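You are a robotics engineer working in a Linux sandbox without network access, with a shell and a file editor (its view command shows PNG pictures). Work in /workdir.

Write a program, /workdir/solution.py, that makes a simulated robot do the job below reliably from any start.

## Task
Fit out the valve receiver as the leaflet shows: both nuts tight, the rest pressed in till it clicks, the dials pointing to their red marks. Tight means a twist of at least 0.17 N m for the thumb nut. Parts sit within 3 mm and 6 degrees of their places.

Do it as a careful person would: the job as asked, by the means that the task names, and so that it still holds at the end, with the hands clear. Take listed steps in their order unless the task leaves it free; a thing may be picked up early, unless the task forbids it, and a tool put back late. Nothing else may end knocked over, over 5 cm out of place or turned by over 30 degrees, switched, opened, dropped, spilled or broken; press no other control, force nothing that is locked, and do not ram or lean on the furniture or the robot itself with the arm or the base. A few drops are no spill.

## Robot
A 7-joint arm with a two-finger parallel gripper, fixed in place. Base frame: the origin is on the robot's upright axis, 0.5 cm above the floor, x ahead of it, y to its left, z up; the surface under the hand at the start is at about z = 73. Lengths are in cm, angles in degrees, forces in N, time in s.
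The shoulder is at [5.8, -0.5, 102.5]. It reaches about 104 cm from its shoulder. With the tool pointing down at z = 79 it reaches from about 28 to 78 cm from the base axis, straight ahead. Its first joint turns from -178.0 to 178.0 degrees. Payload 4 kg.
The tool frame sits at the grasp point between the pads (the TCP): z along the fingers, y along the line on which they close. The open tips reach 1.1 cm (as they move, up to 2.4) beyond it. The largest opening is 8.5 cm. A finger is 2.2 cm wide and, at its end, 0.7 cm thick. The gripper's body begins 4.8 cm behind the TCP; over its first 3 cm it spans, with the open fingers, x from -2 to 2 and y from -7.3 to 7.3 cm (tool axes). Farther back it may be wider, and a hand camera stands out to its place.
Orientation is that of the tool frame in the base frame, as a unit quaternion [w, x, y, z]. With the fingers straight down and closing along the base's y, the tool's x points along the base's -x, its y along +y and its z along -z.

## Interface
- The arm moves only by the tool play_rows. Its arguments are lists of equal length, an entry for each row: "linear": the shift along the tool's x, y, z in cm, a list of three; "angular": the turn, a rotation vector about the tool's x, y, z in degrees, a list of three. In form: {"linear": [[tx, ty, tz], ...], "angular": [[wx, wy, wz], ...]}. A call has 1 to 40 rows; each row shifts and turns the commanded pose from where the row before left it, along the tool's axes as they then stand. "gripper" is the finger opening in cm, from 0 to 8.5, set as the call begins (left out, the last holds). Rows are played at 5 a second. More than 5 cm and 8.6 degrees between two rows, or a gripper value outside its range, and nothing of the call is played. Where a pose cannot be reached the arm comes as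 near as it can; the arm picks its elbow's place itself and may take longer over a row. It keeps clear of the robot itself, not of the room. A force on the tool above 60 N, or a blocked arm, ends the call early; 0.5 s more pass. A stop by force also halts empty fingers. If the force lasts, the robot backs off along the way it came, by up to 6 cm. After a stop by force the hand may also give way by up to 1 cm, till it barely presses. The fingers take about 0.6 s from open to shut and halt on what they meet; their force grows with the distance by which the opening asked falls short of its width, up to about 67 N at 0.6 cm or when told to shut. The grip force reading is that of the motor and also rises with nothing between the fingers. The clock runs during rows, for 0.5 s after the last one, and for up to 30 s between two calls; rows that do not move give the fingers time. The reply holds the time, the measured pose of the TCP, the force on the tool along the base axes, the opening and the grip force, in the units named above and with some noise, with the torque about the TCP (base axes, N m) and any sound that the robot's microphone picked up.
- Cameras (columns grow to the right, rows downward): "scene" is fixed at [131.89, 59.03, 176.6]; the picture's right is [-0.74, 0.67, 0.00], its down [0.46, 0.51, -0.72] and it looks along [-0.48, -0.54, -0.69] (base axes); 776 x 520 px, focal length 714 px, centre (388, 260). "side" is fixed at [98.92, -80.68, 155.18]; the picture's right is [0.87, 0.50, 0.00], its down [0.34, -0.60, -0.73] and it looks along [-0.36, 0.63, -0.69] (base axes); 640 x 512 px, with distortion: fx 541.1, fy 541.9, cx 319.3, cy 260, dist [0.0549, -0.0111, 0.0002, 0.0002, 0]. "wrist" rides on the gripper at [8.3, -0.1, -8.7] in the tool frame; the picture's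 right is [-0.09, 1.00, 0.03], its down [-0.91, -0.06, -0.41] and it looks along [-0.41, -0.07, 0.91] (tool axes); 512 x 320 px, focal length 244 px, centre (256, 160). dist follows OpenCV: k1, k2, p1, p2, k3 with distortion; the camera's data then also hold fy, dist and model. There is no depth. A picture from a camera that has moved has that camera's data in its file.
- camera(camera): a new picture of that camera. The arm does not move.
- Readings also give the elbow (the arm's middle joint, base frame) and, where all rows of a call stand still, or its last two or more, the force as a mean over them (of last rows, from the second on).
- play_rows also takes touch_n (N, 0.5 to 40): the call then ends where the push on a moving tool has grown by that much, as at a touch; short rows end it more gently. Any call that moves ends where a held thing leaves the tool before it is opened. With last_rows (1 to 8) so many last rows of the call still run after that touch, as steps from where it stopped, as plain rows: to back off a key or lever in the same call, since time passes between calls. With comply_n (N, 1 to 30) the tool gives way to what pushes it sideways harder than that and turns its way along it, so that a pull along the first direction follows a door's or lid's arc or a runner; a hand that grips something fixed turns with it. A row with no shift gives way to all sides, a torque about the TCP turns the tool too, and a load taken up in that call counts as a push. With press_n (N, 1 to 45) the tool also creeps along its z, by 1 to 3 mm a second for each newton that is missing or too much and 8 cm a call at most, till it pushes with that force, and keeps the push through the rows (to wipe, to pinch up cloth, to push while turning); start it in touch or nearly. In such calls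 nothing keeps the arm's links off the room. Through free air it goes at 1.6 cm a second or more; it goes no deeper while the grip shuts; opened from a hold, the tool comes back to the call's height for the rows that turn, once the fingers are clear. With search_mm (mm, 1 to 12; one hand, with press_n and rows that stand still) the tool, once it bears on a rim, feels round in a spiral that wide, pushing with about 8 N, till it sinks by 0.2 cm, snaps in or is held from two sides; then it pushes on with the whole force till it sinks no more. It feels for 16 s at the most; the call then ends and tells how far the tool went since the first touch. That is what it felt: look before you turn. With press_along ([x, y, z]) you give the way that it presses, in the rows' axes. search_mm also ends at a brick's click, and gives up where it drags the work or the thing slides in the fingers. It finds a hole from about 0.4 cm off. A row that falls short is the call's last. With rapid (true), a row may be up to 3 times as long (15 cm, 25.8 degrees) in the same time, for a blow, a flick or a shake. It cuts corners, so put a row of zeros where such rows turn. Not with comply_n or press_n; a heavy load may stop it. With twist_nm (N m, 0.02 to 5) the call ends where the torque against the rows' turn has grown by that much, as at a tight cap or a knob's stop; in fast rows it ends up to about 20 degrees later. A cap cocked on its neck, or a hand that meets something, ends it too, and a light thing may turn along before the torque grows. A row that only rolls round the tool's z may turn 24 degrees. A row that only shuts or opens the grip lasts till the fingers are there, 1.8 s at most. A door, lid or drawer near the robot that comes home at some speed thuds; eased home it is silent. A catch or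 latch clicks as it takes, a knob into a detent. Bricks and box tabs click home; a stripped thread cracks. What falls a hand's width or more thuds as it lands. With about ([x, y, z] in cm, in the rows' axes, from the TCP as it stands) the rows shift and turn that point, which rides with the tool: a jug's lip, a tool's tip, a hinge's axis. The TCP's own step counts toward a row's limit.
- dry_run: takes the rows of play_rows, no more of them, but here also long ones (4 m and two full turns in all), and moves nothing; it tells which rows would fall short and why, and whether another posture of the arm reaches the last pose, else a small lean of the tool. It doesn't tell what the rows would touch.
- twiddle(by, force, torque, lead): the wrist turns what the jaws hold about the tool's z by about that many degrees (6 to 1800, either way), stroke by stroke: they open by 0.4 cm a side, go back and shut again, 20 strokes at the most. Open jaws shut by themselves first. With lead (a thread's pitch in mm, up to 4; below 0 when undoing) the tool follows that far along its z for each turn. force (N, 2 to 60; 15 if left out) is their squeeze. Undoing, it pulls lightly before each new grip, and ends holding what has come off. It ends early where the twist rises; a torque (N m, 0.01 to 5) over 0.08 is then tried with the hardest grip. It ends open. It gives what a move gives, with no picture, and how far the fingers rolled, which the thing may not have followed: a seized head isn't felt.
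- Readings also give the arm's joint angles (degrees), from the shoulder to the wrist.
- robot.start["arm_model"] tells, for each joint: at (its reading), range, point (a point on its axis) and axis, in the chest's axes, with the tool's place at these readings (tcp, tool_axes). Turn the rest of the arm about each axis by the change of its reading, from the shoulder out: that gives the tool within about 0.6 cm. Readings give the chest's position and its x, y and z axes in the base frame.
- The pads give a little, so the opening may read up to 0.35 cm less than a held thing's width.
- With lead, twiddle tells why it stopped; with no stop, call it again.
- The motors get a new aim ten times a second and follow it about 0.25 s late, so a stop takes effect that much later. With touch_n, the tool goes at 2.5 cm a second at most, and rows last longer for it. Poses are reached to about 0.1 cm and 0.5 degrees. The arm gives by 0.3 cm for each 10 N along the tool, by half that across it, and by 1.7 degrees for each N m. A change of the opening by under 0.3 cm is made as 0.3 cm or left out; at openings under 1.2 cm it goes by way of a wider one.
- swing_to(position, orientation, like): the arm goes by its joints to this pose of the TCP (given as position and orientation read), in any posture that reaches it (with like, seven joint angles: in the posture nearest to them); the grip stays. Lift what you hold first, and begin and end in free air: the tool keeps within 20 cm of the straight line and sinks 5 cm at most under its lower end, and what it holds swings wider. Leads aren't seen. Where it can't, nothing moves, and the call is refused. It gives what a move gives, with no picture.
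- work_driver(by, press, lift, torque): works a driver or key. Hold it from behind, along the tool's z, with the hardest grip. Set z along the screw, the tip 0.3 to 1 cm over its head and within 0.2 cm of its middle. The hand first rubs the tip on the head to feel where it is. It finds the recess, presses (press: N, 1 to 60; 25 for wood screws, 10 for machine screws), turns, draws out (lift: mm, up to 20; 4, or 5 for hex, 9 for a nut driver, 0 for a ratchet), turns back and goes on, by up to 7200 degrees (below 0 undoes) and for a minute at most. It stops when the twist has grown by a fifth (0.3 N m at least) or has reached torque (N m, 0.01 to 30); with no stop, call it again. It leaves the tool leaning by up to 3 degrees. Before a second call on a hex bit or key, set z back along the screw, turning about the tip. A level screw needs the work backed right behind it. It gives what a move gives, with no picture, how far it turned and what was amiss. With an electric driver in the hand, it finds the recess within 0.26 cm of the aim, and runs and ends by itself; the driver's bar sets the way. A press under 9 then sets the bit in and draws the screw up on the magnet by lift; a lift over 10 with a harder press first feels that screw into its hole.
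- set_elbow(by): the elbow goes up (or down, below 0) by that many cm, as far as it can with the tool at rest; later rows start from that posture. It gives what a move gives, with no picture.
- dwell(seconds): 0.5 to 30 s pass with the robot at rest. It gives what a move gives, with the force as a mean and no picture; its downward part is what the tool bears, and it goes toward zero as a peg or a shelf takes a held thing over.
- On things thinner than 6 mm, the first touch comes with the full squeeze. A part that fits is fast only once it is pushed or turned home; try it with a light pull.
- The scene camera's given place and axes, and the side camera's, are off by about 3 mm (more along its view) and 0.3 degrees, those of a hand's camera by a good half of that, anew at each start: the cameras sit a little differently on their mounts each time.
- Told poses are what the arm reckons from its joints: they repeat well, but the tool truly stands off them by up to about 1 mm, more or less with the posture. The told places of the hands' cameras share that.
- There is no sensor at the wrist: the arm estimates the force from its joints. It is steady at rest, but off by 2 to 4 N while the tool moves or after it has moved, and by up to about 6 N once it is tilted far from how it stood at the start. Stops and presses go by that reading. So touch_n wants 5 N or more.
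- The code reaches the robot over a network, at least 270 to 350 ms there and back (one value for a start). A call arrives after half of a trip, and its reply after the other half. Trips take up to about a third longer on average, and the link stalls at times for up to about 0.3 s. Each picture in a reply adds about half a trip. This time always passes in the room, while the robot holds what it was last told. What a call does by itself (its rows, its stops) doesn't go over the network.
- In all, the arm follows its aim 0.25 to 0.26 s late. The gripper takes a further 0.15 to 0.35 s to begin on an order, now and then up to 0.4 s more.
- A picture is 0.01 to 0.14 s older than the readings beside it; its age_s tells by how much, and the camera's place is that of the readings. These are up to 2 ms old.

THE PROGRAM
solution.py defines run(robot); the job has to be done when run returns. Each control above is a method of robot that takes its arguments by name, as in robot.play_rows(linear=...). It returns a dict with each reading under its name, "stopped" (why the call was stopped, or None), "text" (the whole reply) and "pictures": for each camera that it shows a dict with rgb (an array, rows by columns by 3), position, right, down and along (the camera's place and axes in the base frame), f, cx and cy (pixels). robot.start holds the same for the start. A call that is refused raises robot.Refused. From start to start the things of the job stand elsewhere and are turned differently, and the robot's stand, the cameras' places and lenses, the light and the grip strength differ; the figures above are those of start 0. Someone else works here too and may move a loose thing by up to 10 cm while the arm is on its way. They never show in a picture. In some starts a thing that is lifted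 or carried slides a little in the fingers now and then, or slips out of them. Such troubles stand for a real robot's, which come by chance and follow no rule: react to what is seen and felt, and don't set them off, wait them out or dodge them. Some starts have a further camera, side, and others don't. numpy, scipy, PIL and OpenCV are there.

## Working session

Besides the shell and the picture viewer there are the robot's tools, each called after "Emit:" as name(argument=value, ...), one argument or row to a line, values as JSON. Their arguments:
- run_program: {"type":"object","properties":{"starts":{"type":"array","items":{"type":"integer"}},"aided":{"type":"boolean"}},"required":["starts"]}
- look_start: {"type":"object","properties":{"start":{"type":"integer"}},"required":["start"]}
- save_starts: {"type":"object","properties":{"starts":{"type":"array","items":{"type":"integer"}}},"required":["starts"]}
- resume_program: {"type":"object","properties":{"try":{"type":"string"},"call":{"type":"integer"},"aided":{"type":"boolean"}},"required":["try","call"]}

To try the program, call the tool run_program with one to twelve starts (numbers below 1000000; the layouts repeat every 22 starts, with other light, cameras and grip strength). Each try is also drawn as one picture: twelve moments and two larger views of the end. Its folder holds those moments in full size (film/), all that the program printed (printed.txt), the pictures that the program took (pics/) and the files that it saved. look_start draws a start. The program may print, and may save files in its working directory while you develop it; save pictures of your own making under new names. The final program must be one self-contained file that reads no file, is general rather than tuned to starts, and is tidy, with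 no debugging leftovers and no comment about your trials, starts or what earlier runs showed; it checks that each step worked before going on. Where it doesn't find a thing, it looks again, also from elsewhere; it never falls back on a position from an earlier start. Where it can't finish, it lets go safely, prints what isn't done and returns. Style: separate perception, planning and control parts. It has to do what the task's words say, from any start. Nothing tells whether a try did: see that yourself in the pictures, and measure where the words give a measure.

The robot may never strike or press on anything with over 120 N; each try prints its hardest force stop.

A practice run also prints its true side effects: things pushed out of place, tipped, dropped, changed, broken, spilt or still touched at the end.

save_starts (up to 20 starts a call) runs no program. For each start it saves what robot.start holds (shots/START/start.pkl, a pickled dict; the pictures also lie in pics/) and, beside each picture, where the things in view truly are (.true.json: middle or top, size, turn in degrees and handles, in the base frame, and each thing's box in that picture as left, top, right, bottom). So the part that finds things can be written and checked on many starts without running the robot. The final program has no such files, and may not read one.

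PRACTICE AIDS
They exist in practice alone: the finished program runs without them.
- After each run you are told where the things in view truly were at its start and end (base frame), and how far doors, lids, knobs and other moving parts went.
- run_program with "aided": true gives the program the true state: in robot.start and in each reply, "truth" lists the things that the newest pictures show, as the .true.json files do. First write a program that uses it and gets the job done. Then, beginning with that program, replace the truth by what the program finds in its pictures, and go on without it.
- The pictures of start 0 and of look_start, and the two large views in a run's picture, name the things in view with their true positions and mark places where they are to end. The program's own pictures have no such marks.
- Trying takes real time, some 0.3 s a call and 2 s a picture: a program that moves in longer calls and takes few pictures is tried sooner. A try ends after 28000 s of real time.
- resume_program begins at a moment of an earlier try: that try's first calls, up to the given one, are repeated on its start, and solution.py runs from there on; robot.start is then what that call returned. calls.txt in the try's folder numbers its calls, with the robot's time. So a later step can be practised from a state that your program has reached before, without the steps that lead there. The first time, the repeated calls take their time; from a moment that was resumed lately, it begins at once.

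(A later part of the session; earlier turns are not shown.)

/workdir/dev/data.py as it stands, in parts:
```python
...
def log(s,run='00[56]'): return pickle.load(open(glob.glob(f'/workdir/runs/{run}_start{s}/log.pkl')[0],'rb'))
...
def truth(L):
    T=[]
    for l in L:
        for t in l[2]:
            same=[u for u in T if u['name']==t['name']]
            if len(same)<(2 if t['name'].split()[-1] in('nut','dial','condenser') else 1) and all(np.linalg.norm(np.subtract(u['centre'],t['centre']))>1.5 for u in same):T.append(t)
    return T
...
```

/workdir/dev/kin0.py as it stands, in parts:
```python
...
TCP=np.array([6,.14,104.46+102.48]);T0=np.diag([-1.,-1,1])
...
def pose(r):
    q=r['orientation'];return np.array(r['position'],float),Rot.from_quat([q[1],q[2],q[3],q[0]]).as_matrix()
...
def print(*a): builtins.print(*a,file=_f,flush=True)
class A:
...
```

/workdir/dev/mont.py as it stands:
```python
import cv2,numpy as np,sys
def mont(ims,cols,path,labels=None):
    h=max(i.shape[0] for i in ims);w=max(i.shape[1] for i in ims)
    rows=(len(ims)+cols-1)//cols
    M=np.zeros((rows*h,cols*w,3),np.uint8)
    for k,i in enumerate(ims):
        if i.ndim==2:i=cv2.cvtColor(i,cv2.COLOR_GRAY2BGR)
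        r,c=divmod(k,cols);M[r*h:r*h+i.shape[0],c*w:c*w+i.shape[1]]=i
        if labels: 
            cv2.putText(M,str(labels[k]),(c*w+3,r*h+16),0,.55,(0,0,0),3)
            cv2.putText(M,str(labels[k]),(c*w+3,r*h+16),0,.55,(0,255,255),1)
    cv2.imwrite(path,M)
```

View /workdir/tmp/a.png

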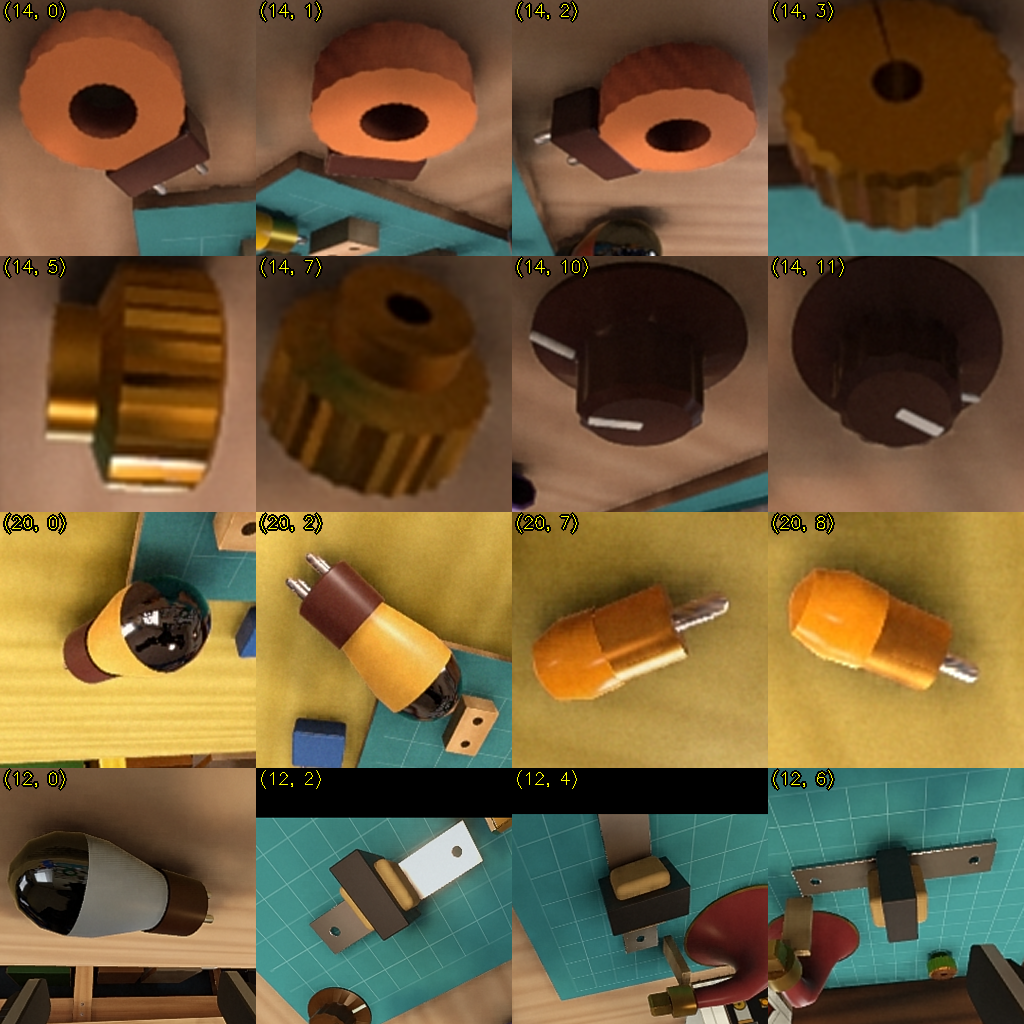

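```bash
mkdir -p /workdir/src && cd /workdir && cat > src/10_geometry.py <<'EOF'
"""Fits out the valve receiver. Lengths are in cm, angles in degrees, forces in N."""
from dataclasses import dataclass, field
from functools import cached_property
from itertools import product

import cv2
import numpy as np
from scipy.spatial.transform import Rotation

cv2.setNumThreads(1)

# ======================================================================================
# Geometry
# ======================================================================================

X, Y, Z = np.eye(3)


def norm(v):
    return np.linalg.norm(v, axis=-1)


def unit(v):
    return v / np.maximum(norm(v), 1e-9)[..., None]


def dot(a, b):
    return np.einsum("...i,...i->...", a, b)


def turn(vector):
    """The matrix (or matrices) of a rotation vector in degrees."""
    return Rotation.from_rotvec(vector, degrees=True).as_matrix()


def turn_vector(matrix):
    return Rotation.from_matrix(matrix).as_rotvec(degrees=True)


def angle_between(a, b):
    return np.degrees(np.arccos(np.clip(dot(unit(a), unit(b)), -1, 1)))


def turn_onto(a, b):
    """The smallest rotation that takes direction a to direction b."""
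    return turn(unit(np.cross(a, b)) * angle_between(a, b))


def heading(v):
    return np.degrees(np.arctan2(v[1], v[0]))


def level(angle):
    """The horizontal unit vector with this heading."""
    return turn(Z * angle)[:, 0]


def wrap(angle, period=360):
    return (angle + period / 2) % period - period / 2


class Pose:
    """A rigid placement with axes R and origin t; calling it places points."""

    def __init__(self, R=np.eye(3), t=(0, 0, 0)):
        self.R, self.t = np.asarray(R, float), np.asarray(t, float)

    def __call__(self, points):
        return points @ self.R.T + self.t

    def __matmul__(self, other):
        return Pose(self.R @ other.R, self(other.t))

    @property
    def inverse(self):
        return Pose(self.R.T, -self.t @ self.R)

    @property
    def axis(self):
        return self.R[:, 2]

    def shifted(self, shift):
        return Pose(self.R, self.t + shift)

    def turned(self, R, about):
        return Pose(R @ self.R, R @ (self.t - about) + about)


class Solid:
    """A skin stretched over rings of vertices, with a material for each band between two."""

    def __init__(self, rings, materials):
        rings = np.asarray(rings, float)
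        if isinstance(materials, str):
            materials = [materials] * (len(rings) - 1)
        ends = np.broadcast_to(rings.mean(1, keepdims=True), rings.shape)
        self.rings = np.concatenate([ends[:1], rings, ends[-1:]])
        self.materials = np.array([materials[0], *materials, materials[-1]])
        self.beside = np.roll(self.rings, -1, 1)
        across = np.cross(self.beside[1:] - self.rings[:-1], self.rings[1:] - self.beside[:-1])
        self.normals, self.areas = unit(across), norm(across) / 2
        self.bounds = np.array([rings.min((0, 1)), rings.max((0, 1))])

    def edges(self):
        """Both ends of each edge, the normals of the two faces there, and their materials."""
        V, N = self.rings, self.normals
        M = np.repeat(self.materials[:, None], V.shape[1], 1)
        around = V[1:-1], self.beside[1:-1], N[1:], N[:-1], M[1:], M[:-1]
        along = V[:-1], V[1:], np.roll(N, 1, 1), N, M, M
        return [np.concatenate([a.reshape(-1, *a.shape[2:]), b.reshape(-1, *b.shape[2:])])
                for a, b in zip(around, along)]

    def skin(self, spacing):
        """Points spread evenly over the surface, with their normals and materials."""
        total = np.cumsum(self.areas)
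        marks = np.arange(0.5, total[-1] / spacing ** 2) * spacing ** 2
        face = np.searchsorted(total, marks)
        band, side = np.unravel_index(face, self.areas.shape)
        u = ((total[face] - marks) / self.areas[band, side])[:, None]
        v = np.arange(len(face)) * 0.618034 % 1
        low, high = (norm(self.beside[band + k, side] - self.rings[band + k, side]) for k in (0, 1))
        v = (v * (low + high) / (low + np.sqrt(low ** 2 + v * (high ** 2 - low ** 2)) + 1e-9))[:, None]
        a, b = (self.rings[band + k, side] * u + self.beside[band + k, side] * (1 - u) for k in (0, 1))
        return a * (1 - v) + b * v, self.normals[band, side], self.materials[band]

    def convex_pieces(self):
        """For each band, the planes (normal, offset) that enclose it."""
        V = self.rings
        step = max(1, V.shape[1] // 12)
        for k in range(1, len(V) - 2):
            lids = [unit(np.cross(V[j, 1] - V[j, 0], V[j, 2] - V[j, 1])) for j in (k, k + 1)]
            if (V[k + 1].mean(0) - V[k].mean(0)) @ lids[0] > 0.05:
                normals = np.vstack([self.normals[k, ::step], -lids[0], lids[1]])
                yield np.c_[normals, dot(normals, np.vstack([V[k, ::step], V[k, 0], V[k + 1, 0]]))]


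def box(material, size, foot=(0, 0, 0), R=np.eye(3)):
    """A block that stands on the point foot."""
    outline = np.array([[1, 1, 0], [-1, 1, 0], [-1, -1, 0], [1, -1, 0]]) * np.array(size) / 2
    return Solid(Pose(R, foot)(np.array([outline, outline + Z * size[2]])), material)


def circle(radius, sides):
    angles = np.arange(sides) * 2 * np.pi / sides
    return np.c_[np.cos(angles), np.sin(angles), 0 * angles] * radius * (1 + 2.5 / sides ** 2)


def lathe(materials, profile, foot=(0, 0, 0), R=np.eye(3), sides=None):
    """A turned shape, from (radius, height) pairs going up."""
    sides = sides or (24 if max(radius for radius, _ in profile) > 0.5 else 12)
    return Solid(Pose(R, foot)(np.array([circle(r, sides) + Z * z for r, z in profile])), materials)


def disc(material, radius, centre, R=np.eye(3), sides=None):
    """A flat round mark or the mouth of a hole."""
    return lathe(material, [(radius, 0), (radius, 0.004)], centre, R, sides)


class Shape:
    """A rigid body made of solids: what a camera sees of it and what a hand may hit."""

    def __init__(self, solids, scale=1.0, spacing=0.25):
        self.solids = [Solid(s.rings[1:-1] * scale, list(s.materials[1:-1])) for s in solids]
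        self.spacing = spacing * scale
        self.vertices = np.vstack([s.rings.reshape(-1, 3) for s in self.solids])
        self.bounds = np.array([self.vertices.min(0), self.vertices.max(0)])
        self.middle = self.bounds.mean(0)
        self.radius = norm(self.vertices - self.middle).max()
        pieces = [piece for s in self.solids for piece in s.convex_pieces()]
        self.planes = np.vstack(pieces).astype(np.float32)
        self.first_planes = np.cumsum([0] + [len(piece) for piece in pieces[:-1]])
        self.edges = [np.concatenate(column) for column in zip(*(s.edges() for s in self.solids))]

    def skin(self, spacing):
        """Points on the outer surface, with their normals and materials."""
        return [np.concatenate(column) for column in zip(*(s.skin(spacing) for s in self.solids))]

    def hides(self, points, eye):
        """Whether the body lies between each point and the eye."""
        depth = self.planes[:, 3] - 0.015 - points.astype(np.float32) @ self.planes[:, :3].T
        rate = (eye - points).astype(np.float32) @ self.planes[:, :3].T
        crossing = depth / np.where(rate == 0, 1e-9, rate)
        enter = np.maximum.reduceat(np.where(rate < 0, crossing, 0), self.first_planes, 1)
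        leave = np.minimum.reduceat(np.where(rate >= 0, crossing, 1), self.first_planes, 1)
        return (enter < leave).any(1)

    def outline(self, eye):
        """Short pieces of the edges seen from the eye: middles, spans and the material left of each."""
        start, end, left, right, left_material, right_material = self.edges
        sees_left, sees_right = dot(left, eye - start) > 0, dot(right, eye - start) > 0
        marked = (left_material != right_material) | (dot(left, right) < 0.6)
        shown = np.flatnonzero((sees_left != sees_right) | (sees_left & marked))
        counts = np.ceil(norm(end[shown] - start[shown]) / self.spacing - 0.037).astype(int)
        edge = np.repeat(shown, counts)
        rank = np.arange(len(edge)) - np.repeat(np.cumsum(counts) - counts, counts)
        spans = (end[edge] - start[edge]) / np.repeat(counts, counts)[:, None]
        points = start[edge] + spans * (rank[:, None] + 0.5)
        spans *= np.where(sees_left[edge], 1, -1)[:, None]
        materials = np.where(sees_left, left_material, right_material)[edge]
        crease = (sees_left & sees_right & (left_material == right_material))[edge]
        seen = ~self.hides(points, eye)
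        return points[seen], spans[seen], materials[seen], crease[seen]
EOF
cat > src/30_vision.py <<'EOF'

# ======================================================================================
# Perception: pictures, and the fitting of shapes to them
# ======================================================================================


class View:
    """One picture together with the pose of its camera."""

    def __init__(self, picture, tool=None, opening=None, correction=Pose()):
        axes = Rotation.from_matrix(np.c_[picture["right"], picture["down"], picture["along"]])
        self.camera = Pose(axes.as_matrix(), picture["position"])
        self.tool, self.opening = tool, opening
        if tool:
            self.camera = tool @ correction @ tool.inverse @ self.camera
        self.rgb = np.ascontiguousarray(picture["rgb"], np.uint8)
        self.focal = picture["f"]
        self.centre = np.array([picture["cx"], picture["cy"]]) - 0.5
        self.size = np.array(self.rgb.shape[1::-1])

    def project(self, points):
        local = self.camera.inverse(points)
        return self.centre + self.focal * local[..., :2] / np.maximum(local[..., 2:], 1e-3)

    def on_plane(self, pixels, height):
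        """Where the rays through these pixels meet a level plane."""
        rays = np.c_[(pixels - self.centre) / self.focal, np.ones(len(pixels))] @ self.camera.R.T
        return self.camera.t + rays * (height - self.camera.t[2]) / np.minimum(rays[:, 2:], -1e-3)

    def shows(self, points, border=3):
        """Whether points lie in the picture and not behind the fingers."""
        pixels = self.project(points)
        shown = ((pixels >= border) & (pixels < self.size - 1 - border)).all(-1)
        if self.opening is not None:
            between = np.abs(self.tool.inverse(points)[..., 1]) < self.opening / 2 - 0.1
            column, row = np.moveaxis(np.clip(pixels, 0, self.size - 1).astype(int), -1, 0)
            shown &= between | ~self.finger_mask[row, column]
        return shown

    @cached_property
    def finger_mask(self):
        mask = np.zeros(self.rgb.shape[:2], np.uint8)
        if self.opening is not None:
            for block in finger_blocks(self.opening):
                corners = self.project(self.tool(np.array(list(product(*block.T)))))
                cv2.fillConvexPoly(mask, cv2.convexHull(np.clip(corners, -4e3, 4e3).astype(np.int32)), 1)
        return cv2.dilate(mask, np.ones((7, 7))) > 0

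    @cached_property
    def tones(self):
        """Lightness and two colour differences, scaled so that equal steps are equally telling."""
        red, green, blue = np.moveaxis((self.rgb.astype(np.float32) / 255 + 0.02) ** 0.75, -1, 0)
        tones = np.dstack([(red + green + blue) / 3, red - green, 0.7 * ((red + green) / 2 - blue)])
        return cv2.GaussianBlur(tones, (0, 0), 0.6)

    def nearest_edges(self, pixels, normals, reach):
        """Along each normal, the distance to the most likely edge and how clear it is (0 to 1)."""
        step = max(0.5, reach / 6)
        offsets = np.arange(-14, 15) * step
        lines = pixels[:, None] + normals[:, None] * offsets[:, None]
        aside = normals[:, None, ::-1] * [0.6, -0.6]
        one, other = (cv2.remap(self.tones, (lines + shift).astype(np.float32), None, cv2.INTER_CUBIC,
                                borderMode=cv2.BORDER_REPLICATE) for shift in (aside, -aside))
        middle = (one + other) / 2
        slope = norm(middle[:, 2:] - middle[:, :-2]) / min(2 * step, 2.0)
        skew = norm(one - other)[:, 2:-2] / 1.2
        before, here, after = slope[:, :-2], slope[:, 1:-1], slope[:, 2:]
        strength = np.maximum(here - 1.5 * skew - 0.002, 0) * ((here >= before) & (here > after))
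        clarity = strength / (strength + 0.02)
        best = np.argmax(clarity * np.exp(-0.5 * (offsets[2:-2] / reach) ** 2), 1)
        pick = np.arange(len(best)), best
        bend = np.minimum(before[pick] + after[pick] - 2 * here[pick], -1e-9)
        return offsets[best + 2] + step * np.clip((before[pick] - after[pick]) / (2 * bend), -1, 1), clarity[pick]


class Tracing:
    """The edges of a shape that one view should show, and their match with the picture."""

    def __init__(self, shape, pose, view, screens=()):
        points, spans, materials, crease = shape.outline(pose.inverse(view.camera.t))
        keep = view.shows(pose(points))
        for screen, placed in screens:
            keep &= ~screen.hides(placed.inverse(pose(points)), placed.inverse(view.camera.t))
        self.view, self.points, self.spans = view, points[keep], spans[keep]
        self.materials = materials[keep]
        self.trust = np.where(crease[keep], 0.4, 1.0)

    def match(self, pose, reach):
        """Pixel distances to the picture's edges, their change with a shift, lengths and clarity."""
        view, placed = self.view, pose(self.points)
        pixels = view.project(placed)
        along = view.project(pose(self.points + self.spans)) - pixels
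        normals = unit(along)[:, ::-1] * [-1, 1]
        misses, clarity = view.nearest_edges(pixels, normals, reach)
        local = view.camera.inverse(placed)
        inward = -dot(normals, local[:, :2]) / local[:, 2]
        rates = np.c_[normals, inward] @ view.camera.R.T * view.focal / local[:, 2:]
        return misses, rates, np.minimum(norm(along), 6) * self.trust, clarity
EOF
cat > src/20_models.py <<'EOF'

# ======================================================================================
# What the hand, the cabinet and the parts look like
# ======================================================================================


def tip_reach(opening):
    """How far the finger tips stand beyond the TCP."""
    return np.sqrt(33.05 - (opening / 2 - 0.57) ** 2) - 3.3


def finger_blocks(opening):
    """Both fingers as boxes (low corner, high corner) in the tool frame."""
    side, tip = opening / 2, tip_reach(opening)
    one = np.array([[[-1.1, side, tip - 3.8], [1.1, side + 0.8, tip]],
                    [[-1.35, side + 0.2, tip - 4.2], [1.35, side + 1.9, tip - 2.6]],
                    [[-1.35, side + 0.2, tip - 6.2], [1.35, side + 3.1, tip - 4.0]],
                    [[-1.95, min(side, 0.7), -7.5], [1.95, side + 1.4, tip - 3.9]]])
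    return np.concatenate([one, np.sort(one * [1, -1, 1], 1)])
EOF
cat > dev/lib.py <<'EOF'
"""exec the src files into this module"""
import os
os.environ['OMP_NUM_THREADS']='1';os.environ['OPENBLAS_NUM_THREADS']='1'
import glob,sys,time,pickle
sys.path.insert(0,'/workdir/dev')
for _f in sorted(glob.glob('/workdir/src/*.py')): exec(compile(open(_f).read(),_f,'exec'))
import data as D
from mont import mont
def draw(view,items,k=2,centre=None,half=None,out=None,dots=False):
    """overlay (shape,pose) items; optional crop round a 3D centre"""
    if centre is not None:
        u=view.project(np.array(centre));h=half*view.focal/norm(centre-view.camera.t);k=out/2/h;off=out/2-k*u;size=(out,out)
    else: off=np.array([k/2-.5]*2);size=tuple(int(x*k) for x in view.size)
    im=cv2.warpAffine(view.rgb[...,::-1].copy(),np.array([[k,0,off[0]],[0,k,off[1]]]),size,flags=cv2.INTER_CUBIC)
    for n,(sh,po) in enumerate(items):
        P,S,M,C=sh.outline(po.inverse(view.camera.t));ok=view.shows(po(P))
        for a,b,o in zip(view.project(po(P-S*.25))*k+off,view.project(po(P+S*.25))*k+off,ok):
            if max(abs(a).max(),abs(b).max())<5000:cv2.line(im,tuple((a*16).astype(int)),tuple((b*16).astype(int)),(255,0,255) if o else (0,255,0),1,cv2.LINE_AA,4)
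    return im
EOF
cat > tmp/t1.py <<'EOF'
import sys;sys.path.insert(0,'/workdir/dev')
from lib import *
ims=[]
for s in (1,14):
    L=D.log(s);W=[l for l in L if l[0]!='scene']
    l=W[2];tool=Pose(l[4],l[3]);v=View(l[1],tool,l[5])
    print(l[5],[(Pose(l[4],l[3]).inverse@View(l[1]).camera).t for l in W[:5]])
    m=np.mean([w[1]['rgb'] for w in W],0);v.rgb=(255*(m/255)**.5).astype('u1')
    sh=Shape([box('k',b[1]-b[0],[*b.mean(0)[:2],b[0,2]]) for b in finger_blocks(l[5])[:4]])
    ims.append(draw(v,[(sh,tool)],2.4)[-400:])
mont(ims,1,'/workdir/tmp/a.png')
EOF
python tmp/t1.py
```

```text
8.52 [array([ 7.43,  0.5 , -8.4 ]), array([ 7.46,  0.57, -8.41]), array([ 7.37,  0.56, -8.45]), array([ 7.33,  0.56, -8.46]), array([ 7.42,  0.48, -8.43])]
8.53 [array([ 7.65, -0.04, -8.61]), array([ 7.67,  0.04, -8.56]), array([ 7.63,  0.05, -8.51]), array([ 7.63,  0.06, -8.59]), array([ 7.65, -0.04, -8.59])]
```

View /workdir/tmp/a.png

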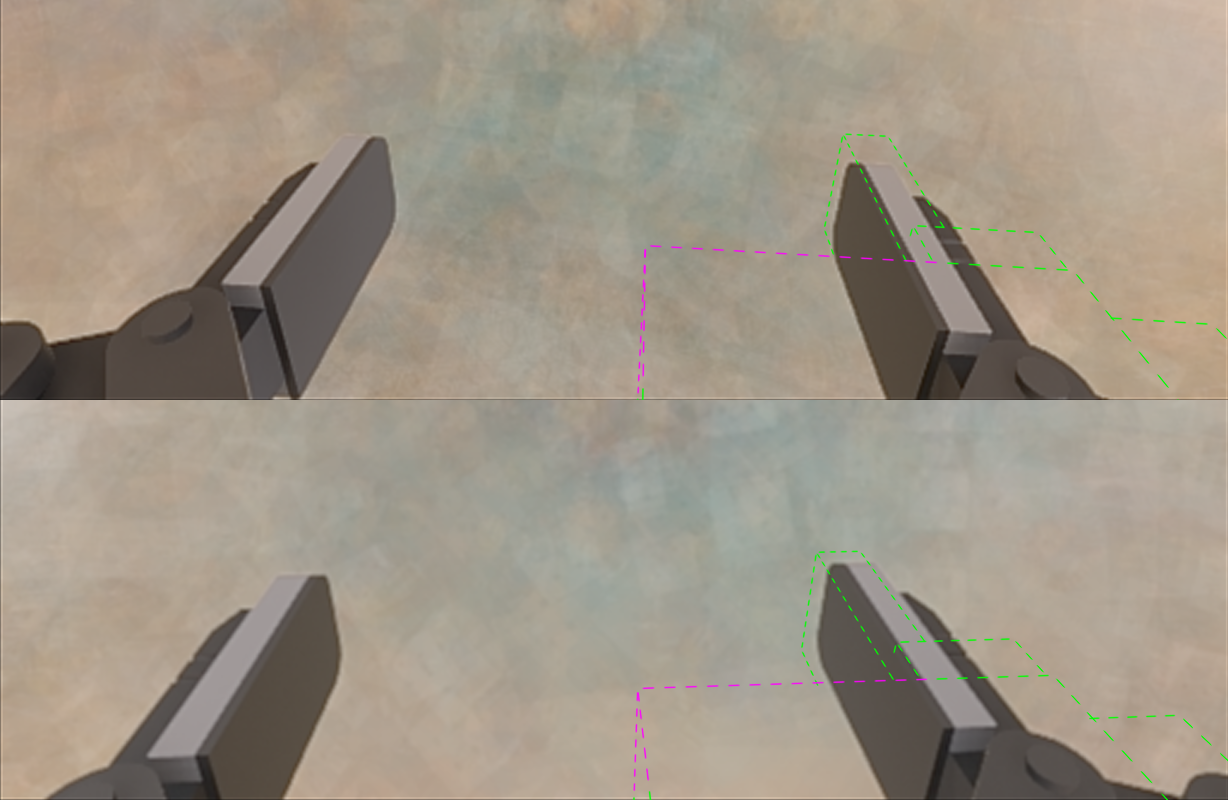

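```bash
cd /workdir && python - <<'EOF'
import re
s=open('src/30_vision.py').read()
a=s.index('    def __init__(self, picture, tool=None');b=s.index('        self.rgb =')
s=s[:a]+'''    def __init__(self, picture, mount=None, opening=None):
        axes = Rotation.from_matrix(np.c_[picture["right"], picture["down"], picture["along"]])
        self.camera = Pose(axes.as_matrix(), picture["position"])
        self.opening = opening
        if mount:
            self.tool = self.camera @ mount.told.inverse
            self.camera = self.tool @ mount.true
'''+s[b:]
s=s.replace('''class View:
''','''@dataclass
class Mount:
    """The wrist camera's pose in the tool frame, as told and as calibrated."""
    told: Pose
    true: Pose


class View:
''')
s+='''

@dataclass
class Fit:
    """A fitted pose, the share of edges that the pictures bear out, and what stays uncertain."""
    pose: Pose
    support: float
    doubt: np.ndarray
    growth: float


def fit_edges(shape, pose, views, doubt, reaches=(5, 4, 3, 2, 1.5, 1.2), screens=(), frame=None):
    """Moves a shape until its edges lie on those in the views.

    doubt is how far the given pose may be off: shifts along and turns about the axes of frame
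    (the shape's own if left out) and, if given, its relative size. reaches are search widths in pixels.
    """
    frame = frame or Pose(pose.R, pose(shape.middle))
    prior = np.diag(np.r_[doubt, 1e-5][:7] ** -2.0)
    moved, information, support = np.zeros(7), prior, 0.0
    for reach in reaches:
        tracings = [t for t in (Tracing(shape, pose, view, screens) for view in views) if len(t.points)]
        if not tracings:
            break
        grown = Pose(pose.R * (1 + moved[6]), pose.t)
        misses, rates, lengths, clarity = map(np.concatenate, zip(*(t.match(grown, reach) for t in tracings)))
        points = grown(np.vstack([t.points for t in tracings]))
        slopes = np.c_[rates @ frame.R, np.radians(np.cross(points - frame.t, rates) @ frame.R),
                       dot(rates, points - pose.t)]
        step = np.zeros(7)
        for width in np.geomspace(1.5 * reach, max(0.4 * reach, 0.8), 5):
            agreement = clarity / (1 + ((misses - slopes @ step) / width) ** 2) ** 2
            weighted = slopes.T * (lengths * agreement / width ** 2)
            information = weighted @ slopes + prior
            step = np.linalg.solve(information, weighted @ misses - prior @ moved)
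        moved += step
        pose = pose.turned(turn(frame.R @ step[3:6]), frame.t).shifted(frame.R @ step[:3])
        frame = frame.shifted(frame.R @ step[:3])
        support = lengths @ agreement / (lengths.sum() + 10)
    return Fit(pose, support, np.sqrt(np.diag(np.linalg.inv(information)))[:6], 1 + moved[6])
'''
open('src/30_vision.py','w').write(s)
s=open('src/20_models.py').read()
a=s.index('def finger_blocks')
s=s[:a]+'''def finger_blocks(opening):
    """Both fingers as boxes (low corner, high corner) in the tool frame."""
    side, tip = opening / 2, tip_reach(opening)
    one = np.array([[[-1.1, side, tip - 3.8], [1.1, side + 0.8, tip]],
                    [[-0.7, side, tip - 3.8], [0.7, side + 1.35, tip - 0.7]],
                    [[-1.35, side + 0.3, tip - 6.0], [1.35, side + 1.9, tip - 3.7]],
                    [[-1.35, side + 0.3, tip - 6.2], [1.35, side + 3.1, tip - 4.4]]])
    return np.concatenate([one, np.sort(one * [1, -1, 1], 1)])


def pad_solids(opening):
    """The pads, each a rubber sheet on a plate with rounded tip corners."""
    outline = np.array([[1.1, -3.75], [1.1, -0.3], [1.0, -0.1], [0.8, 0], [-0.8, 0], [-1.0, -0.1],
                        [-1.1, -0.3], [-1.1, -3.75]]) + [0, tip_reach(opening)]
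    rings = np.array([np.c_[outline, np.full(8, opening / 2 + depth)] for depth in (0, 0.12, 0.72)])
    return [Solid(rings @ np.c_[-side * X, Z, side * Y].T, ["black", "steel"]) for side in (1, -1)]
'''
open('src/20_models.py','w').write(s)
EOF
cat >> dev/lib.py <<'EOF'
def tool_of(r):
    q=r['orientation'];return Pose(Rotation.from_quat([q[1],q[2],q[3],q[0]]).as_matrix(),r['position'])
def told_mount(s):
    S=D.start(s);return tool_of(S).inverse@View(S['pictures']['wrist']).camera
EOF
cat > tmp/t1.py <<'EOF'
import sys;sys.path.insert(0,'/workdir/dev')
from lib import *
ims=[];R=[]
for s in D.STARTS:
    L=D.log(s);W=[l for l in L if l[0]!='scene'];m=told_mount(s);M=Mount(m,m)
    sh=Shape(pad_solids(8.52));out=[]
    for sub in (W[:6],W[6:14],W):
        v=View(W[0][1]);v.camera=m
        v.rgb=(255*(np.mean([w[1]['rgb'] for w in sub],0)/255)**.5).astype('u1')
        t=time.time()
        fs=[fit_edges(sh,Pose(t=d),[v],[.3,.3,.3,.17,.17,.17],(6,5,4,3,2,1.5,1.2,1),frame=Pose(t=m.t)) for d in [(0,y,z) for y in(-.25,0,.25) for z in (-.25,.25)]]
        f=max(fs,key=lambda f:f.support)
        out.append(np.r_[f.pose.t,f.support])
    print(s,*out,turn_vector(f.pose.R),f.doubt*10,round(time.time()-t,2));R.append(f.pose.t)
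    if s in (1,14):ims.append(draw(v,[(sh,f.pose)],2.4)[-300:,100:-100])
print(np.mean(R,0),np.std(R,0))
mont(ims,1,'/workdir/tmp/a.png')
EOF
python tmp/t1.py
```

```text
1 [-0.12  0.09 -0.16  0.5 ] [-0.12  0.09 -0.16  0.5 ] [-0.12  0.09 -0.16  0.51] [-0.02 -0.09  0.17] [0.15 0.19 0.14 0.66 1.11 0.73] 0.05
2 [ 0.16  0.25 -0.12  0.44] [ 0.17  0.25 -0.11  0.45] [ 0.17  0.25 -0.12  0.45] [ 0.    0.03 -0.03] [0.15 0.2  0.15 0.67 1.12 0.75] 0.05
3 [-0.23 -0.02  0.15  0.35] [-0.22 -0.02  0.15  0.32] [-0.22 -0.02  0.16  0.33] [ 0.06 -0.04  0.01] [0.17 0.25 0.18 0.91 1.34 1.01] 0.06
4 [ 0.18 -0.06  0.04  0.45] [ 0.19 -0.06  0.04  0.46] [ 0.18 -0.06  0.04  0.46] [-0.17  0.05  0.14] [0.14 0.21 0.15 0.73 1.17 0.81] 0.05
5 [-0.   -0.04 -0.16  0.45] [ 0.   -0.04 -0.17  0.45] [-0.   -0.04 -0.16  0.46] [-0.1  -0.08 -0.  ] [0.15 0.21 0.17 0.65 1.16 0.79] 0.06
6 [0.06 0.05 0.08 0.35] [0.07 0.05 0.08 0.34] [0.07 0.05 0.08 0.35] [-0.16 -0.09  0.11] [0.15 0.23 0.16 0.76 1.18 0.92] 0.05
29 [ 0.06 -0.06 -0.33  0.42] [ 0.06 -0.06 -0.33  0.43] [ 0.06 -0.06 -0.33  0.44] [ 0.06  0.01 -0.07] [0.16 0.23 0.17 0.74 1.22 0.87] 0.06
8 [-0.12 -0.21 -0.18  0.36] [-0.12 -0.21 -0.18  0.35] [-0.12 -0.21 -0.18  0.37] [-0.06 -0.   -0.03] [0.16 0.23 0.16 0.8  1.26 0.9 ] 0.05
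31 [-0.13  0.05 -0.09  0.45] [-0.13  0.05 -0.1   0.45] [-0.13  0.05 -0.1   0.45] [-0.18 -0.06 -0.19] [0.12 0.19 0.14 0.63 1.07 0.75] 0.06
10 [ 0.07 -0.14 -0.06  0.39] [ 0.08 -0.14 -0.05  0.39] [ 0.07 -0.14 -0.06  0.41] [-0.08 -0.03  0.13] [0.16 0.24 0.17 0.8  1.24 0.91] 0.05
11 [ 0.17 -0.03 -0.44  0.5 ] [ 0.17 -0.03 -0.44  0.51] [ 0.17 -0.03 -0.44  0.51] [ 0.11  0.03 -0.16] [0.14 0.22 0.16 0.64 1.12 0.84] 0.06
12 [ 0.19  0.03 -0.13  0.51] [ 0.19  0.03 -0.13  0.51] [ 0.19  0.03 -0.13  0.51] [-0.05  0.05  0.09] [0.15 0.21 0.16 0.7  1.22 0.79] 0.05
22 [ 0.04  0.04 -0.04  0.46] [ 0.05  0.04 -0.04  0.46] [ 0.05  0.04 -0.04  0.47] [-0.08 -0.04 -0.09] [0.16 0.21 0.16 0.67 1.22 0.77] 0.05
13 [-0.13 -0.02  0.11  0.35] [-0.12 -0.02  0.11  0.33] [-0.12 -0.02  0.11  0.35] [ 0.04  0.01 -0.01] [0.16 0.23 0.17 0.84 1.3  0.93] 0.06
14 [ 0.25  0.03 -0.4   0.4 ] [ 0.25  0.03 -0.4   0.4 ] [ 0.25  0.03 -0.4   0.41] [ 0.01 -0.1  -0.  ] [0.15 0.2  0.14 0.67 1.18 0.78] 0.05
15 [ 0.03 -0.09 -0.28  0.35] [ 0.03 -0.09 -0.27  0.34] [ 0.03 -0.09 -0.28  0.35] [-0.1  -0.01 -0.06] [0.17 0.24 0.17 0.83 1.3  0.99] 0.05
16 [ 0.02 -0.05  0.02  0.48] [ 0.02 -0.05  0.02  0.47] [ 0.02 -0.05  0.02  0.47] [ 0.17  0.14 -0.03] [0.13 0.19 0.15 0.62 1.1  0.77] 0.05
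17 [0.04 0.04 0.03 0.39] [0.04 0.04 0.03 0.36] [0.04 0.04 0.03 0.38] [0.12 0.06 0.01] [0.17 0.26 0.17 0.86 1.29 0.98] 0.05
18 [-0.08  0.1   0.27  0.35] [-0.08  0.1   0.27  0.34] [-0.08  0.1   0.27  0.35] [ 0.   -0.05 -0.08] [0.17 0.24 0.17 0.85 1.27 0.89] 0.05
19 [ 0.15 -0.15 -0.3   0.53] [ 0.15 -0.15 -0.3   0.53] [ 0.15 -0.15 -0.3   0.54] [ 0.13 -0.04  0.06] [0.15 0.22 0.16 0.71 1.17 0.84] 0.06
20 [-0.03 -0.15  0.24  0.48] [-0.03 -0.15  0.24  0.47] [-0.03 -0.15  0.24  0.48] [-0.11 -0.02  0.02] [0.15 0.2  0.16 0.65 1.2  0.76] 0.05
[ 0.03 -0.02 -0.08] [0.13 0.1  0.19]
```

View /workdir/tmp/a.png

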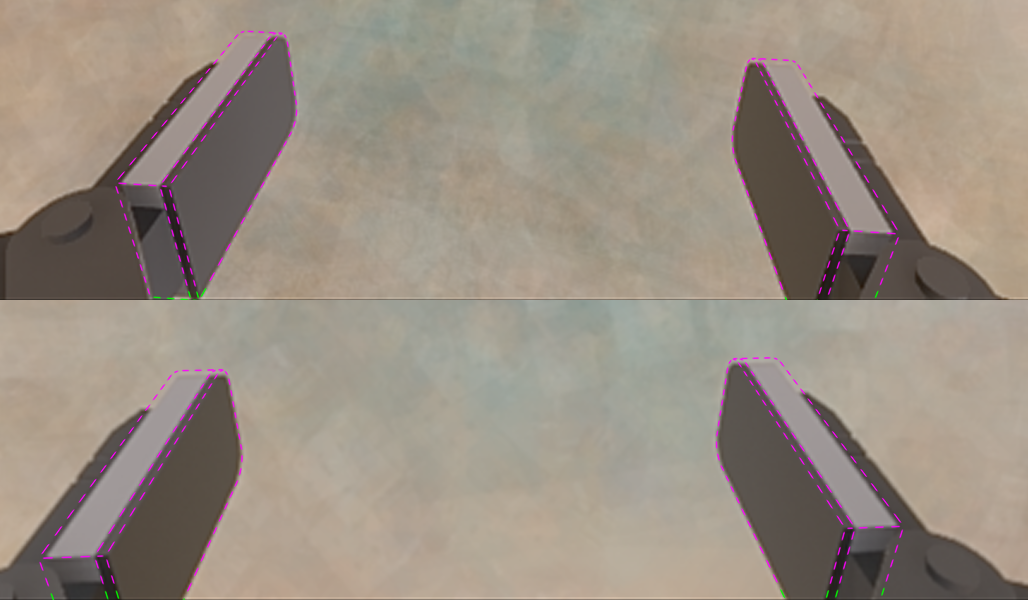

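```bash
cd /workdir && cat >> src/30_vision.py <<'EOF'


def calibrate_mount(told, pictures, opening):
    """The wrist camera's true pose in the tool frame, from where its pictures show the pads."""
    view = View(pictures[0])
    view.camera = told
    view.rgb = np.sqrt(255 * np.mean([picture["rgb"] for picture in pictures], 0))
    pads = Shape(pad_solids(opening))
    fits = [fit_edges(pads, Pose(t=shift), [view], [0.3] * 3 + [0.17] * 3, (6, 5, 4, 3, 2, 1.5, 1),
                      frame=Pose(t=told.t)) for shift in product((-0.2, 0.2), repeat=3)]
    return Mount(told, max(fits, key=lambda fit: fit.support).pose.inverse @ told)
EOF
cat >> dev/lib.py <<'EOF'
_cache={}
def load(s,run='00[56]'):
    """-> list of (name, View), truth, scale"""
    L=D.log(s,run);W=[l for l in L if l[0]!='scene']
    M=calibrate_mount(told_mount(s),[w[1] for w in W[:8]],8.52)
    T=D.truth(L);cab=D.get(T,'cabinet') or D.get(D.truth(D.log(s)),'cabinet')
    V=[(l[0],View(l[1],M,8.52) if l[0]!='scene' else View(l[1])) for l in L]
    for (n,v),l in zip(V,L):v.truth=l[2];v.name=n
    return [v for n,v in V],T,(cab[0]['size'][0]+cab[0]['size'][1])/46
def param_fit(fn,par,inst,free=None,reaches=(3,2,2,1.5,1.5,1.2,1.2),scale_sd=1e-4,spacing=.25,damp=.15):
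    """inst: list of [pose,views,scale]; par dict updated in place"""
    free=free or list(par)
    for reach in reaches:
        n=len(free);H=np.eye(n)/damp**2;g=np.zeros(n);sup=[]
        sh=Shape(fn(par),1,spacing);eps=1e-6
        shs=[Shape(fn({**par,k:par[k]+eps}),1,spacing) for k in free]
        for x in shs:x.hides=lambda p,e:sh._last
        oh=sh.hides
        def hid(p,e): sh._last=oh(p,e);return sh._last
        sh.hides=hid
        back=[]
        for I in inst:
            pose,views,s=I;J=[];r=[];w=[];ll=0
            for v in views:
                eye=pose.inverse(v.camera.t)/s
                P,S,M,C=sh.outline(eye);keep=v.shows(pose(P*s))
                if keep.sum()<3:continue
                try:dP=np.stack([(x.outline(eye)[0]-P)/eps for x in shs],1)[keep]*s@pose.R.T
                except Exception as e:continue
                t=Tracing.__new__(Tracing);t.view=v;t.points=P[keep]*s;t.spans=S[keep]*s;t.trust=np.where(C[keep],.4,1);t.materials=M[keep]
                m,ra,le,cl=t.match(pose,reach);Q=pose(t.points)-pose.t
                J.append(np.c_[ra,np.radians(np.cross(Q,ra)),dot(ra,Q),dot(dP,ra[:,None])]);r.append(m)
                wd=max(.5*reach,.8);w.append(le*cl/(1+(m/wd)**2)**2/wd**2);ll+=le.sum()
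            if not J:continue
            J=np.vstack(J);r=np.concatenate(r);w=np.concatenate(w);A=(J.T*w)@J;b=(J.T*w)@r;sup.append(w.sum()*wd**2/ll)
            A[:7,:7]+=np.diag(np.array([.3,.3,.3,3,3,3,scale_sd])**-2.);Ai=np.linalg.inv(A[:7,:7])
            H+=A[7:,7:]-A[7:,:7]@Ai@A[:7,7:];g+=b[7:]-A[7:,:7]@Ai@b[:7];back.append((I,Ai,A[:7,7:],b[:7]))
        d=np.linalg.solve(H,g)
        for k,x in zip(free,d):par[k]+=x
        for I,Ai,B,b in back:
            x=Ai@(b-B@d);I[0]=Pose(turn(x[3:6])@I[0].R,I[0].t+x[:3]);I[2]*=1+x[6]
    print({k:round(float(par[k]),3) for k in par},'support',np.round(np.mean(sup),3))
EOF
cat > dev/fitcab.py <<'EOF'
from lib import *
def cab(p):
    S=[box('black',(p['pw'],p['pd'],p['pt']),(0,0,-p['pt'])),box('wood',(p['bw'],p['bd'],p['bh']-p['pt']),(0,0,-p['bh'])),
       box('wood',(30,16,p['ph']),(0,0,-p['bh']-p['ph']))]
    for x in (p['v1'],p['v2'],p['v3']):
        S.append(box('white',(p['vs'],p['vs'],p['vh']),(x,p['vy'],0)))
        S+=[disc('hole',p['vr'],(x+a*p['vp'],p['vy']+b*p['vq'],p['vh'])) for a in(-1,1) for b in(-1,1)]
    for x,y,k in((p['c1'],p['cy'],'c'),(p['c2'],p['cy'],'c'),(p['lx'],p['l1'],'l'),(p['lx'],p['l2'],'l')):
        S.append(box('white',(p[k+'w'],p[k+'d'],p[k+'h']),(x,y,0)))
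        S+=[disc('hole',p[k+'r'],(x+a*p[k+'p'],y,p[k+'h'])) for a in(-1,1)]
    S+=[box('brass',(p['hs'],p['hs'],p['hh']),(p['hx'],p['hy'],0)),box('hole',(p['ho'],p['ho'],.004),(p['hx'],p['hy'],p['hh']))]
    S+=[box('brass',(p['is'],p['is'],p['ih']),(p['ix'],p['iy'],0)),disc('hole',p['ir'],(p['ix'],p['iy'],p['ih']))]
    for x in(p['d1'],p['d2']):
        S+=[lathe('brass',[(p['dr'],0),(p['dr'],p['dh'])],(x,p['dy'],0)),lathe('brass',[(p['sr'],p['dh']),(p['sr'],p['sh'])],(x,p['dy'],0))]
    for y in(p['t1'],p['t2']):S.append(lathe('brass',[(p['tr'],0),(p['tr'],p['th'])],(p['tx'],y,0)))
    S+=[disc('brass',p['er'],(a*p['ex'],b*p['ey'],p['ez'])) for a in(-1,1) for b in(-1,1)]
    return S
p=dict(pw=29,pd=15,pt=.4,bw=29,bd=15,bh=4,ph=.8,v1=-5.6,v2=0,v3=5.6,vy=5.2,vs=3.4,vh=1.2,vr=.21,vp=.6,vq=.6,c1=-2.8,c2=2.9,cy=.8,lx=-11.7,l1=6.2,l2=2.2,cw=3.3,cd=1.7,ch=1,cr=.21,cp=.8,lw=3.3,ld=1.7,lh=1,lr=.21,lp=.8,
 hs=3,hh=1.8,hx=-12,hy=-2.8,ho=1.2,ih=1,ix=7.6,iy=-4.3,ir=.22,d1=-5,d2=2,dy=-4.3,dr=.9,dh=.3,sr=.3,sh=1.3,t1=5,t2=-5,tr=.25,th=1.8,tx=12.1,er=.28,ex=14,ey=7,ez=.05);p['is']=2
if __name__=='__main__':
    inst=[]
    for s in D.STARTS:
        V,T,sc=load(s);V=[v for v in V if v.name=='cab'];c=D.get(T,'cabinet')[0];sh=Shape(cab(p),sc,.5)
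        fs=[]
        for a in(0,180):
            po=Pose(turn(Z*(c['yaw']+a)),np.array(c['centre'])+Z*1.8);fs.append(fit_edges(sh,po,V,[1,1,1,5,5,5],(10,8,6,5,4,3,2,2)))
        f=max(fs,key=lambda f:f.support);print(s,len(V),[round(x.support,2) for x in fs],f.pose.inverse(np.array(c['centre']))/sc,c['tilt'],angle_between(f.pose.axis,Z).round(1))
        inst.append([f.pose,V,sc])
    param_fit(cab,p,inst,reaches=(4,3,3,2,2,1.5,1.2),scale_sd=1e-3,spacing=.5)
    for I in inst:
        for v in I[1]:v.__dict__.pop('tones',None)
    pickle.dump((p,inst),open('/workdir/tmp/cab.pkl','wb'))
    I=inst[0];mont([draw(v,[(Shape(cab(p),I[2]),I[0])],2.4) for v in I[1][1:3]],1,'/workdir/tmp/a.png')
EOF
time python dev/fitcab.py
```

```text
1 4 [np.float64(0.3), np.float64(0.16)] [-0.07  0.1  -1.98] 0 1.4
2 4 [np.float64(0.32), np.float64(0.17)] [ 0.   -0.   -2.03] 2 2.0
3 4 [np.float64(0.3), np.float64(0.14)] [ 0.04  0.19 -1.87] 0 0.1
4 4 [np.float64(0.33), np.float64(0.17)] [-0.08  0.19 -2.  ] 2 3.2
5 4 [np.float64(0.31), np.float64(0.16)] [ 0.   -0.02 -2.07] 0 2.3
6 4 [np.float64(0.29), np.float64(0.13)] [-0.1   0.09 -2.03] 0 0.7
29 4 [np.float64(0.32), np.float64(0.17)] [ 0.08  0.11 -2.03] 3 2.6
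8 4 [np.float64(0.32), np.float64(0.15)] [ 0.01  0.13 -1.86] 0 0.5
31 4 [np.float64(0.34), np.float64(0.17)] [-0.06  0.09 -2.15] 0 1.3
10 4 [np.float64(0.36), np.float64(0.16)] [-0.04  0.24 -1.88] 0 0.6
11 4 [np.float64(0.36), np.float64(0.19)] [-0.03 -0.02 -2.  ] 0 1.1
12 4 [np.float64(0.34), np.float64(0.18)] [-0.11  0.12 -2.16] 0 0.7
22 4 [np.float64(0.34), np.float64(0.17)] [ 0.04  0.17 -1.85] 2 2.0
13 4 [np.float64(0.32), np.float64(0.16)] [-0.08  0.07 -1.98] 0 0.6
14 4 [np.float64(0.32), np.float64(0.17)] [-0.03  0.12 -1.93] 0 1.2
15 4 [np.float64(0.3), np.float64(0.15)] [-0.02  0.06 -1.98] 0 0.8
16 4 [np.float64(0.32), np.float64(0.17)] [ 0.08  0.25 -2.  ] 2 2.8
17 4 [np.float64(0.28), np.float64(0.15)] [-0.02 -0.01 -2.02] 3 3.3
18 4 [np.float64(0.31), np.float64(0.15)] [ 0.08  0.05 -1.97] 0 1.2
19 4 [np.float64(0.31), np.float64(0.19)] [ 0.08  0.1  -2.07] 0 1.4
20 4 [np.float64(0.34), np.float64(0.16)] [-0.06  0.15 -2.06] 2 2.5
{'pw': 29.376, 'pd': 15.389, 'pt': -0.003, 'bw': 29.217, 'bd': 15.323, 'bh': 1.071, 'ph': 4.958, 'v1': -5.533, 'v2': -0.008, 'v3': 5.518, 'vy': 5.02, 'vs': 3.29, 'vh': 1.239, 'vr': 0.167, 'vp': 0.602, 'vq': 0.602, 'c1': -2.819, 'c2': 2.806, 'cy': 0.602, 'lx': -11.659, 'l1': 6.023, 'l2': 2.008, 'cw': 3.271, 'cd': 1.676, 'ch': 1.259, 'cr': 0.173, 'cp': 0.801, 'lw': 3.275, 'ld': 1.683, 'lh': 1.214, 'lr': 0.173, 'lp': 0.803, 'hs': 3.05, 'hh': 1.759, 'hx': -12.069, 'hy': -2.825, 'ho': 1.228, 'ih': 1.261, 'ix': 7.235, 'iy': -4.426, 'ir': 0.162, 'd1': -5.224, 'd2': 1.807, 'dy': -4.419, 'dr': 0.829, 'dh': 0.259, 'sr': 0.276, 'sh': 1.399, 't1': 5.006, 't2': -5.035, 'tr': 0.251, 'th': 1.697, 'tx': 12.028, 'er': 0.265, 'ex': 14.161, 'ey': 7.133, 'ez': 0.101, 'is': 1.792} support 0.529
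real	0m28.528s
user	0m28.131s
sys	0m0.364s
```

View /workdir/tmp/a.png

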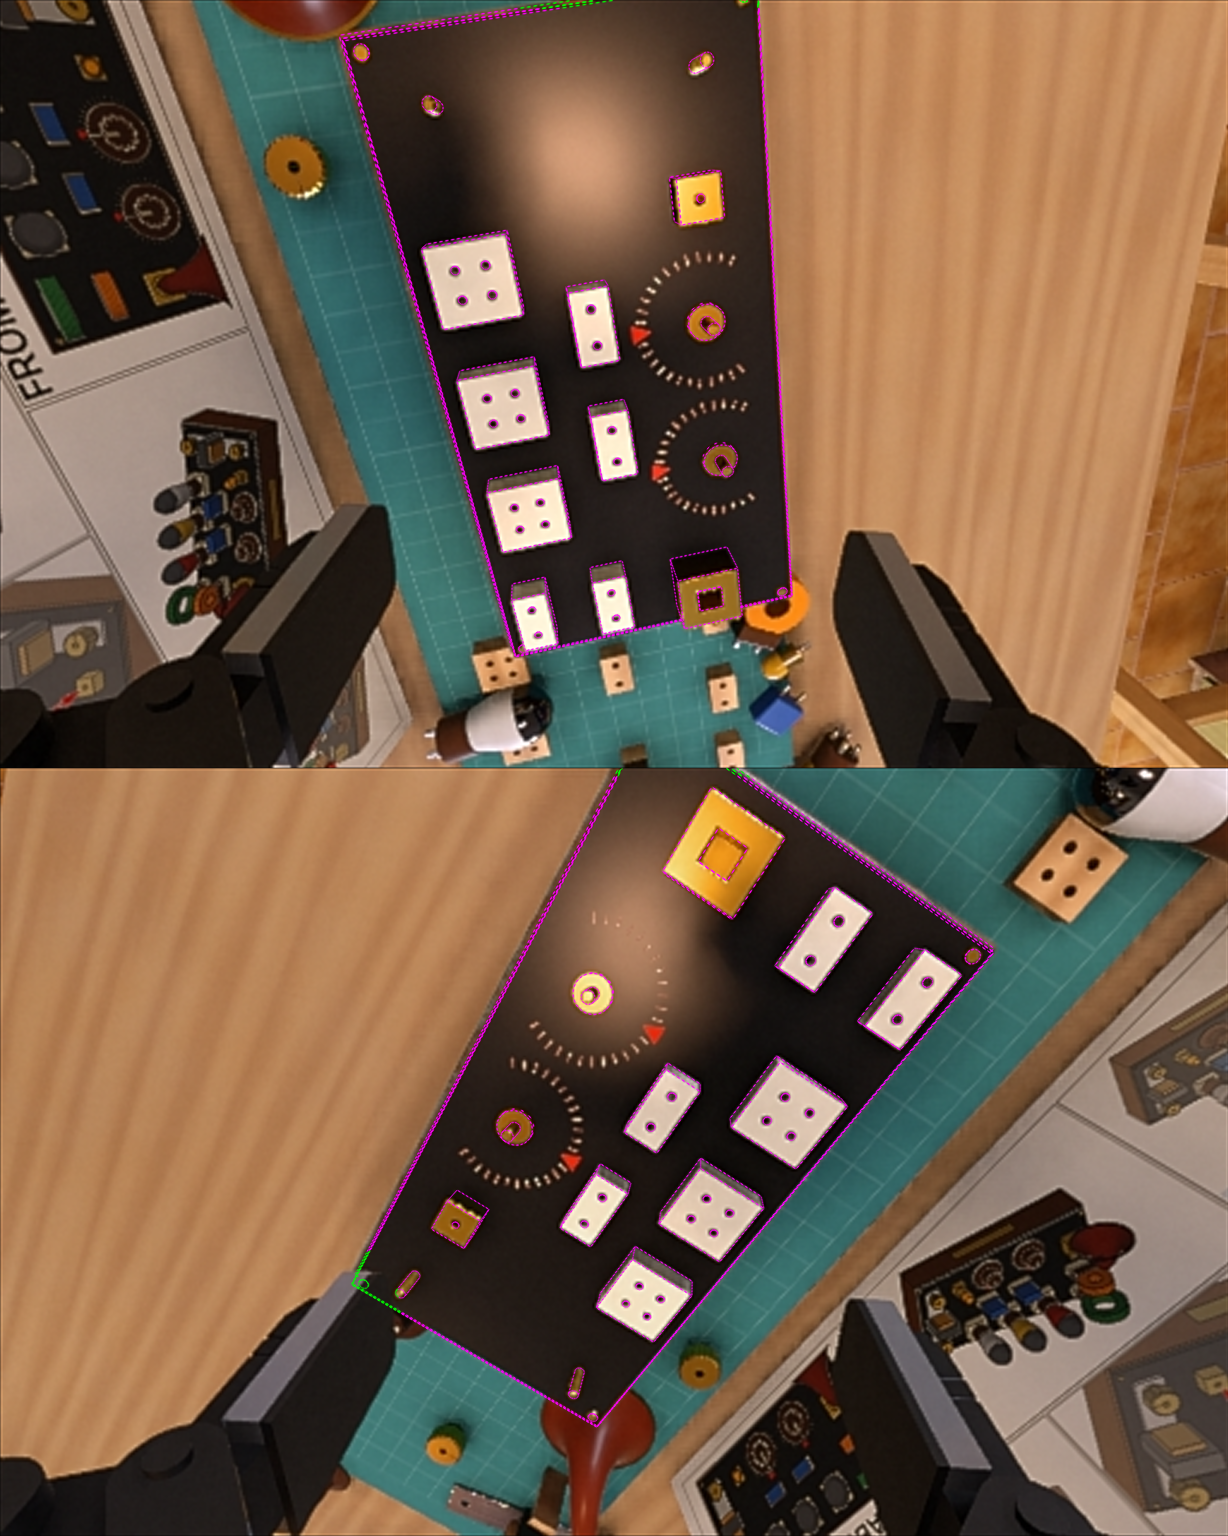

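```bash
cd /workdir
cat > tmp/t2.py <<'EOF'
import sys;sys.path.insert(0,'/workdir/dev')
from fitcab import *
p,inst=pickle.load(open('/workdir/tmp/cab.pkl','rb'))
best=[]
for s,I in zip(D.STARTS,inst):
    V,T,sc=load(s)
    for v in V:
        if v.name=='scene':continue
        e=I[0].inverse(v.camera.t)
        for a in(-1,1):
          for b in(-1,1):
            c=I[0](np.array([14*a,7*b,-2]))
            if v.shows(c[None],50)[0] and v.project(c)[1]<200:
                d=v.camera.t-c;n=I[0].R@np.array([a,b,0])
                best.append((unit(d)@n/norm(d)**.5,s,draw(v,[],centre=c,half=6,out=320)))
    best=sorted(best,key=lambda x:-x[0])[:6]
mont([(255*(b[2]/255)**.6).astype('u1') for b in best],3,'/workdir/tmp/a.png',[b[1] for b in best])
EOF
python tmp/t2.py
```

```text
(no output)
```

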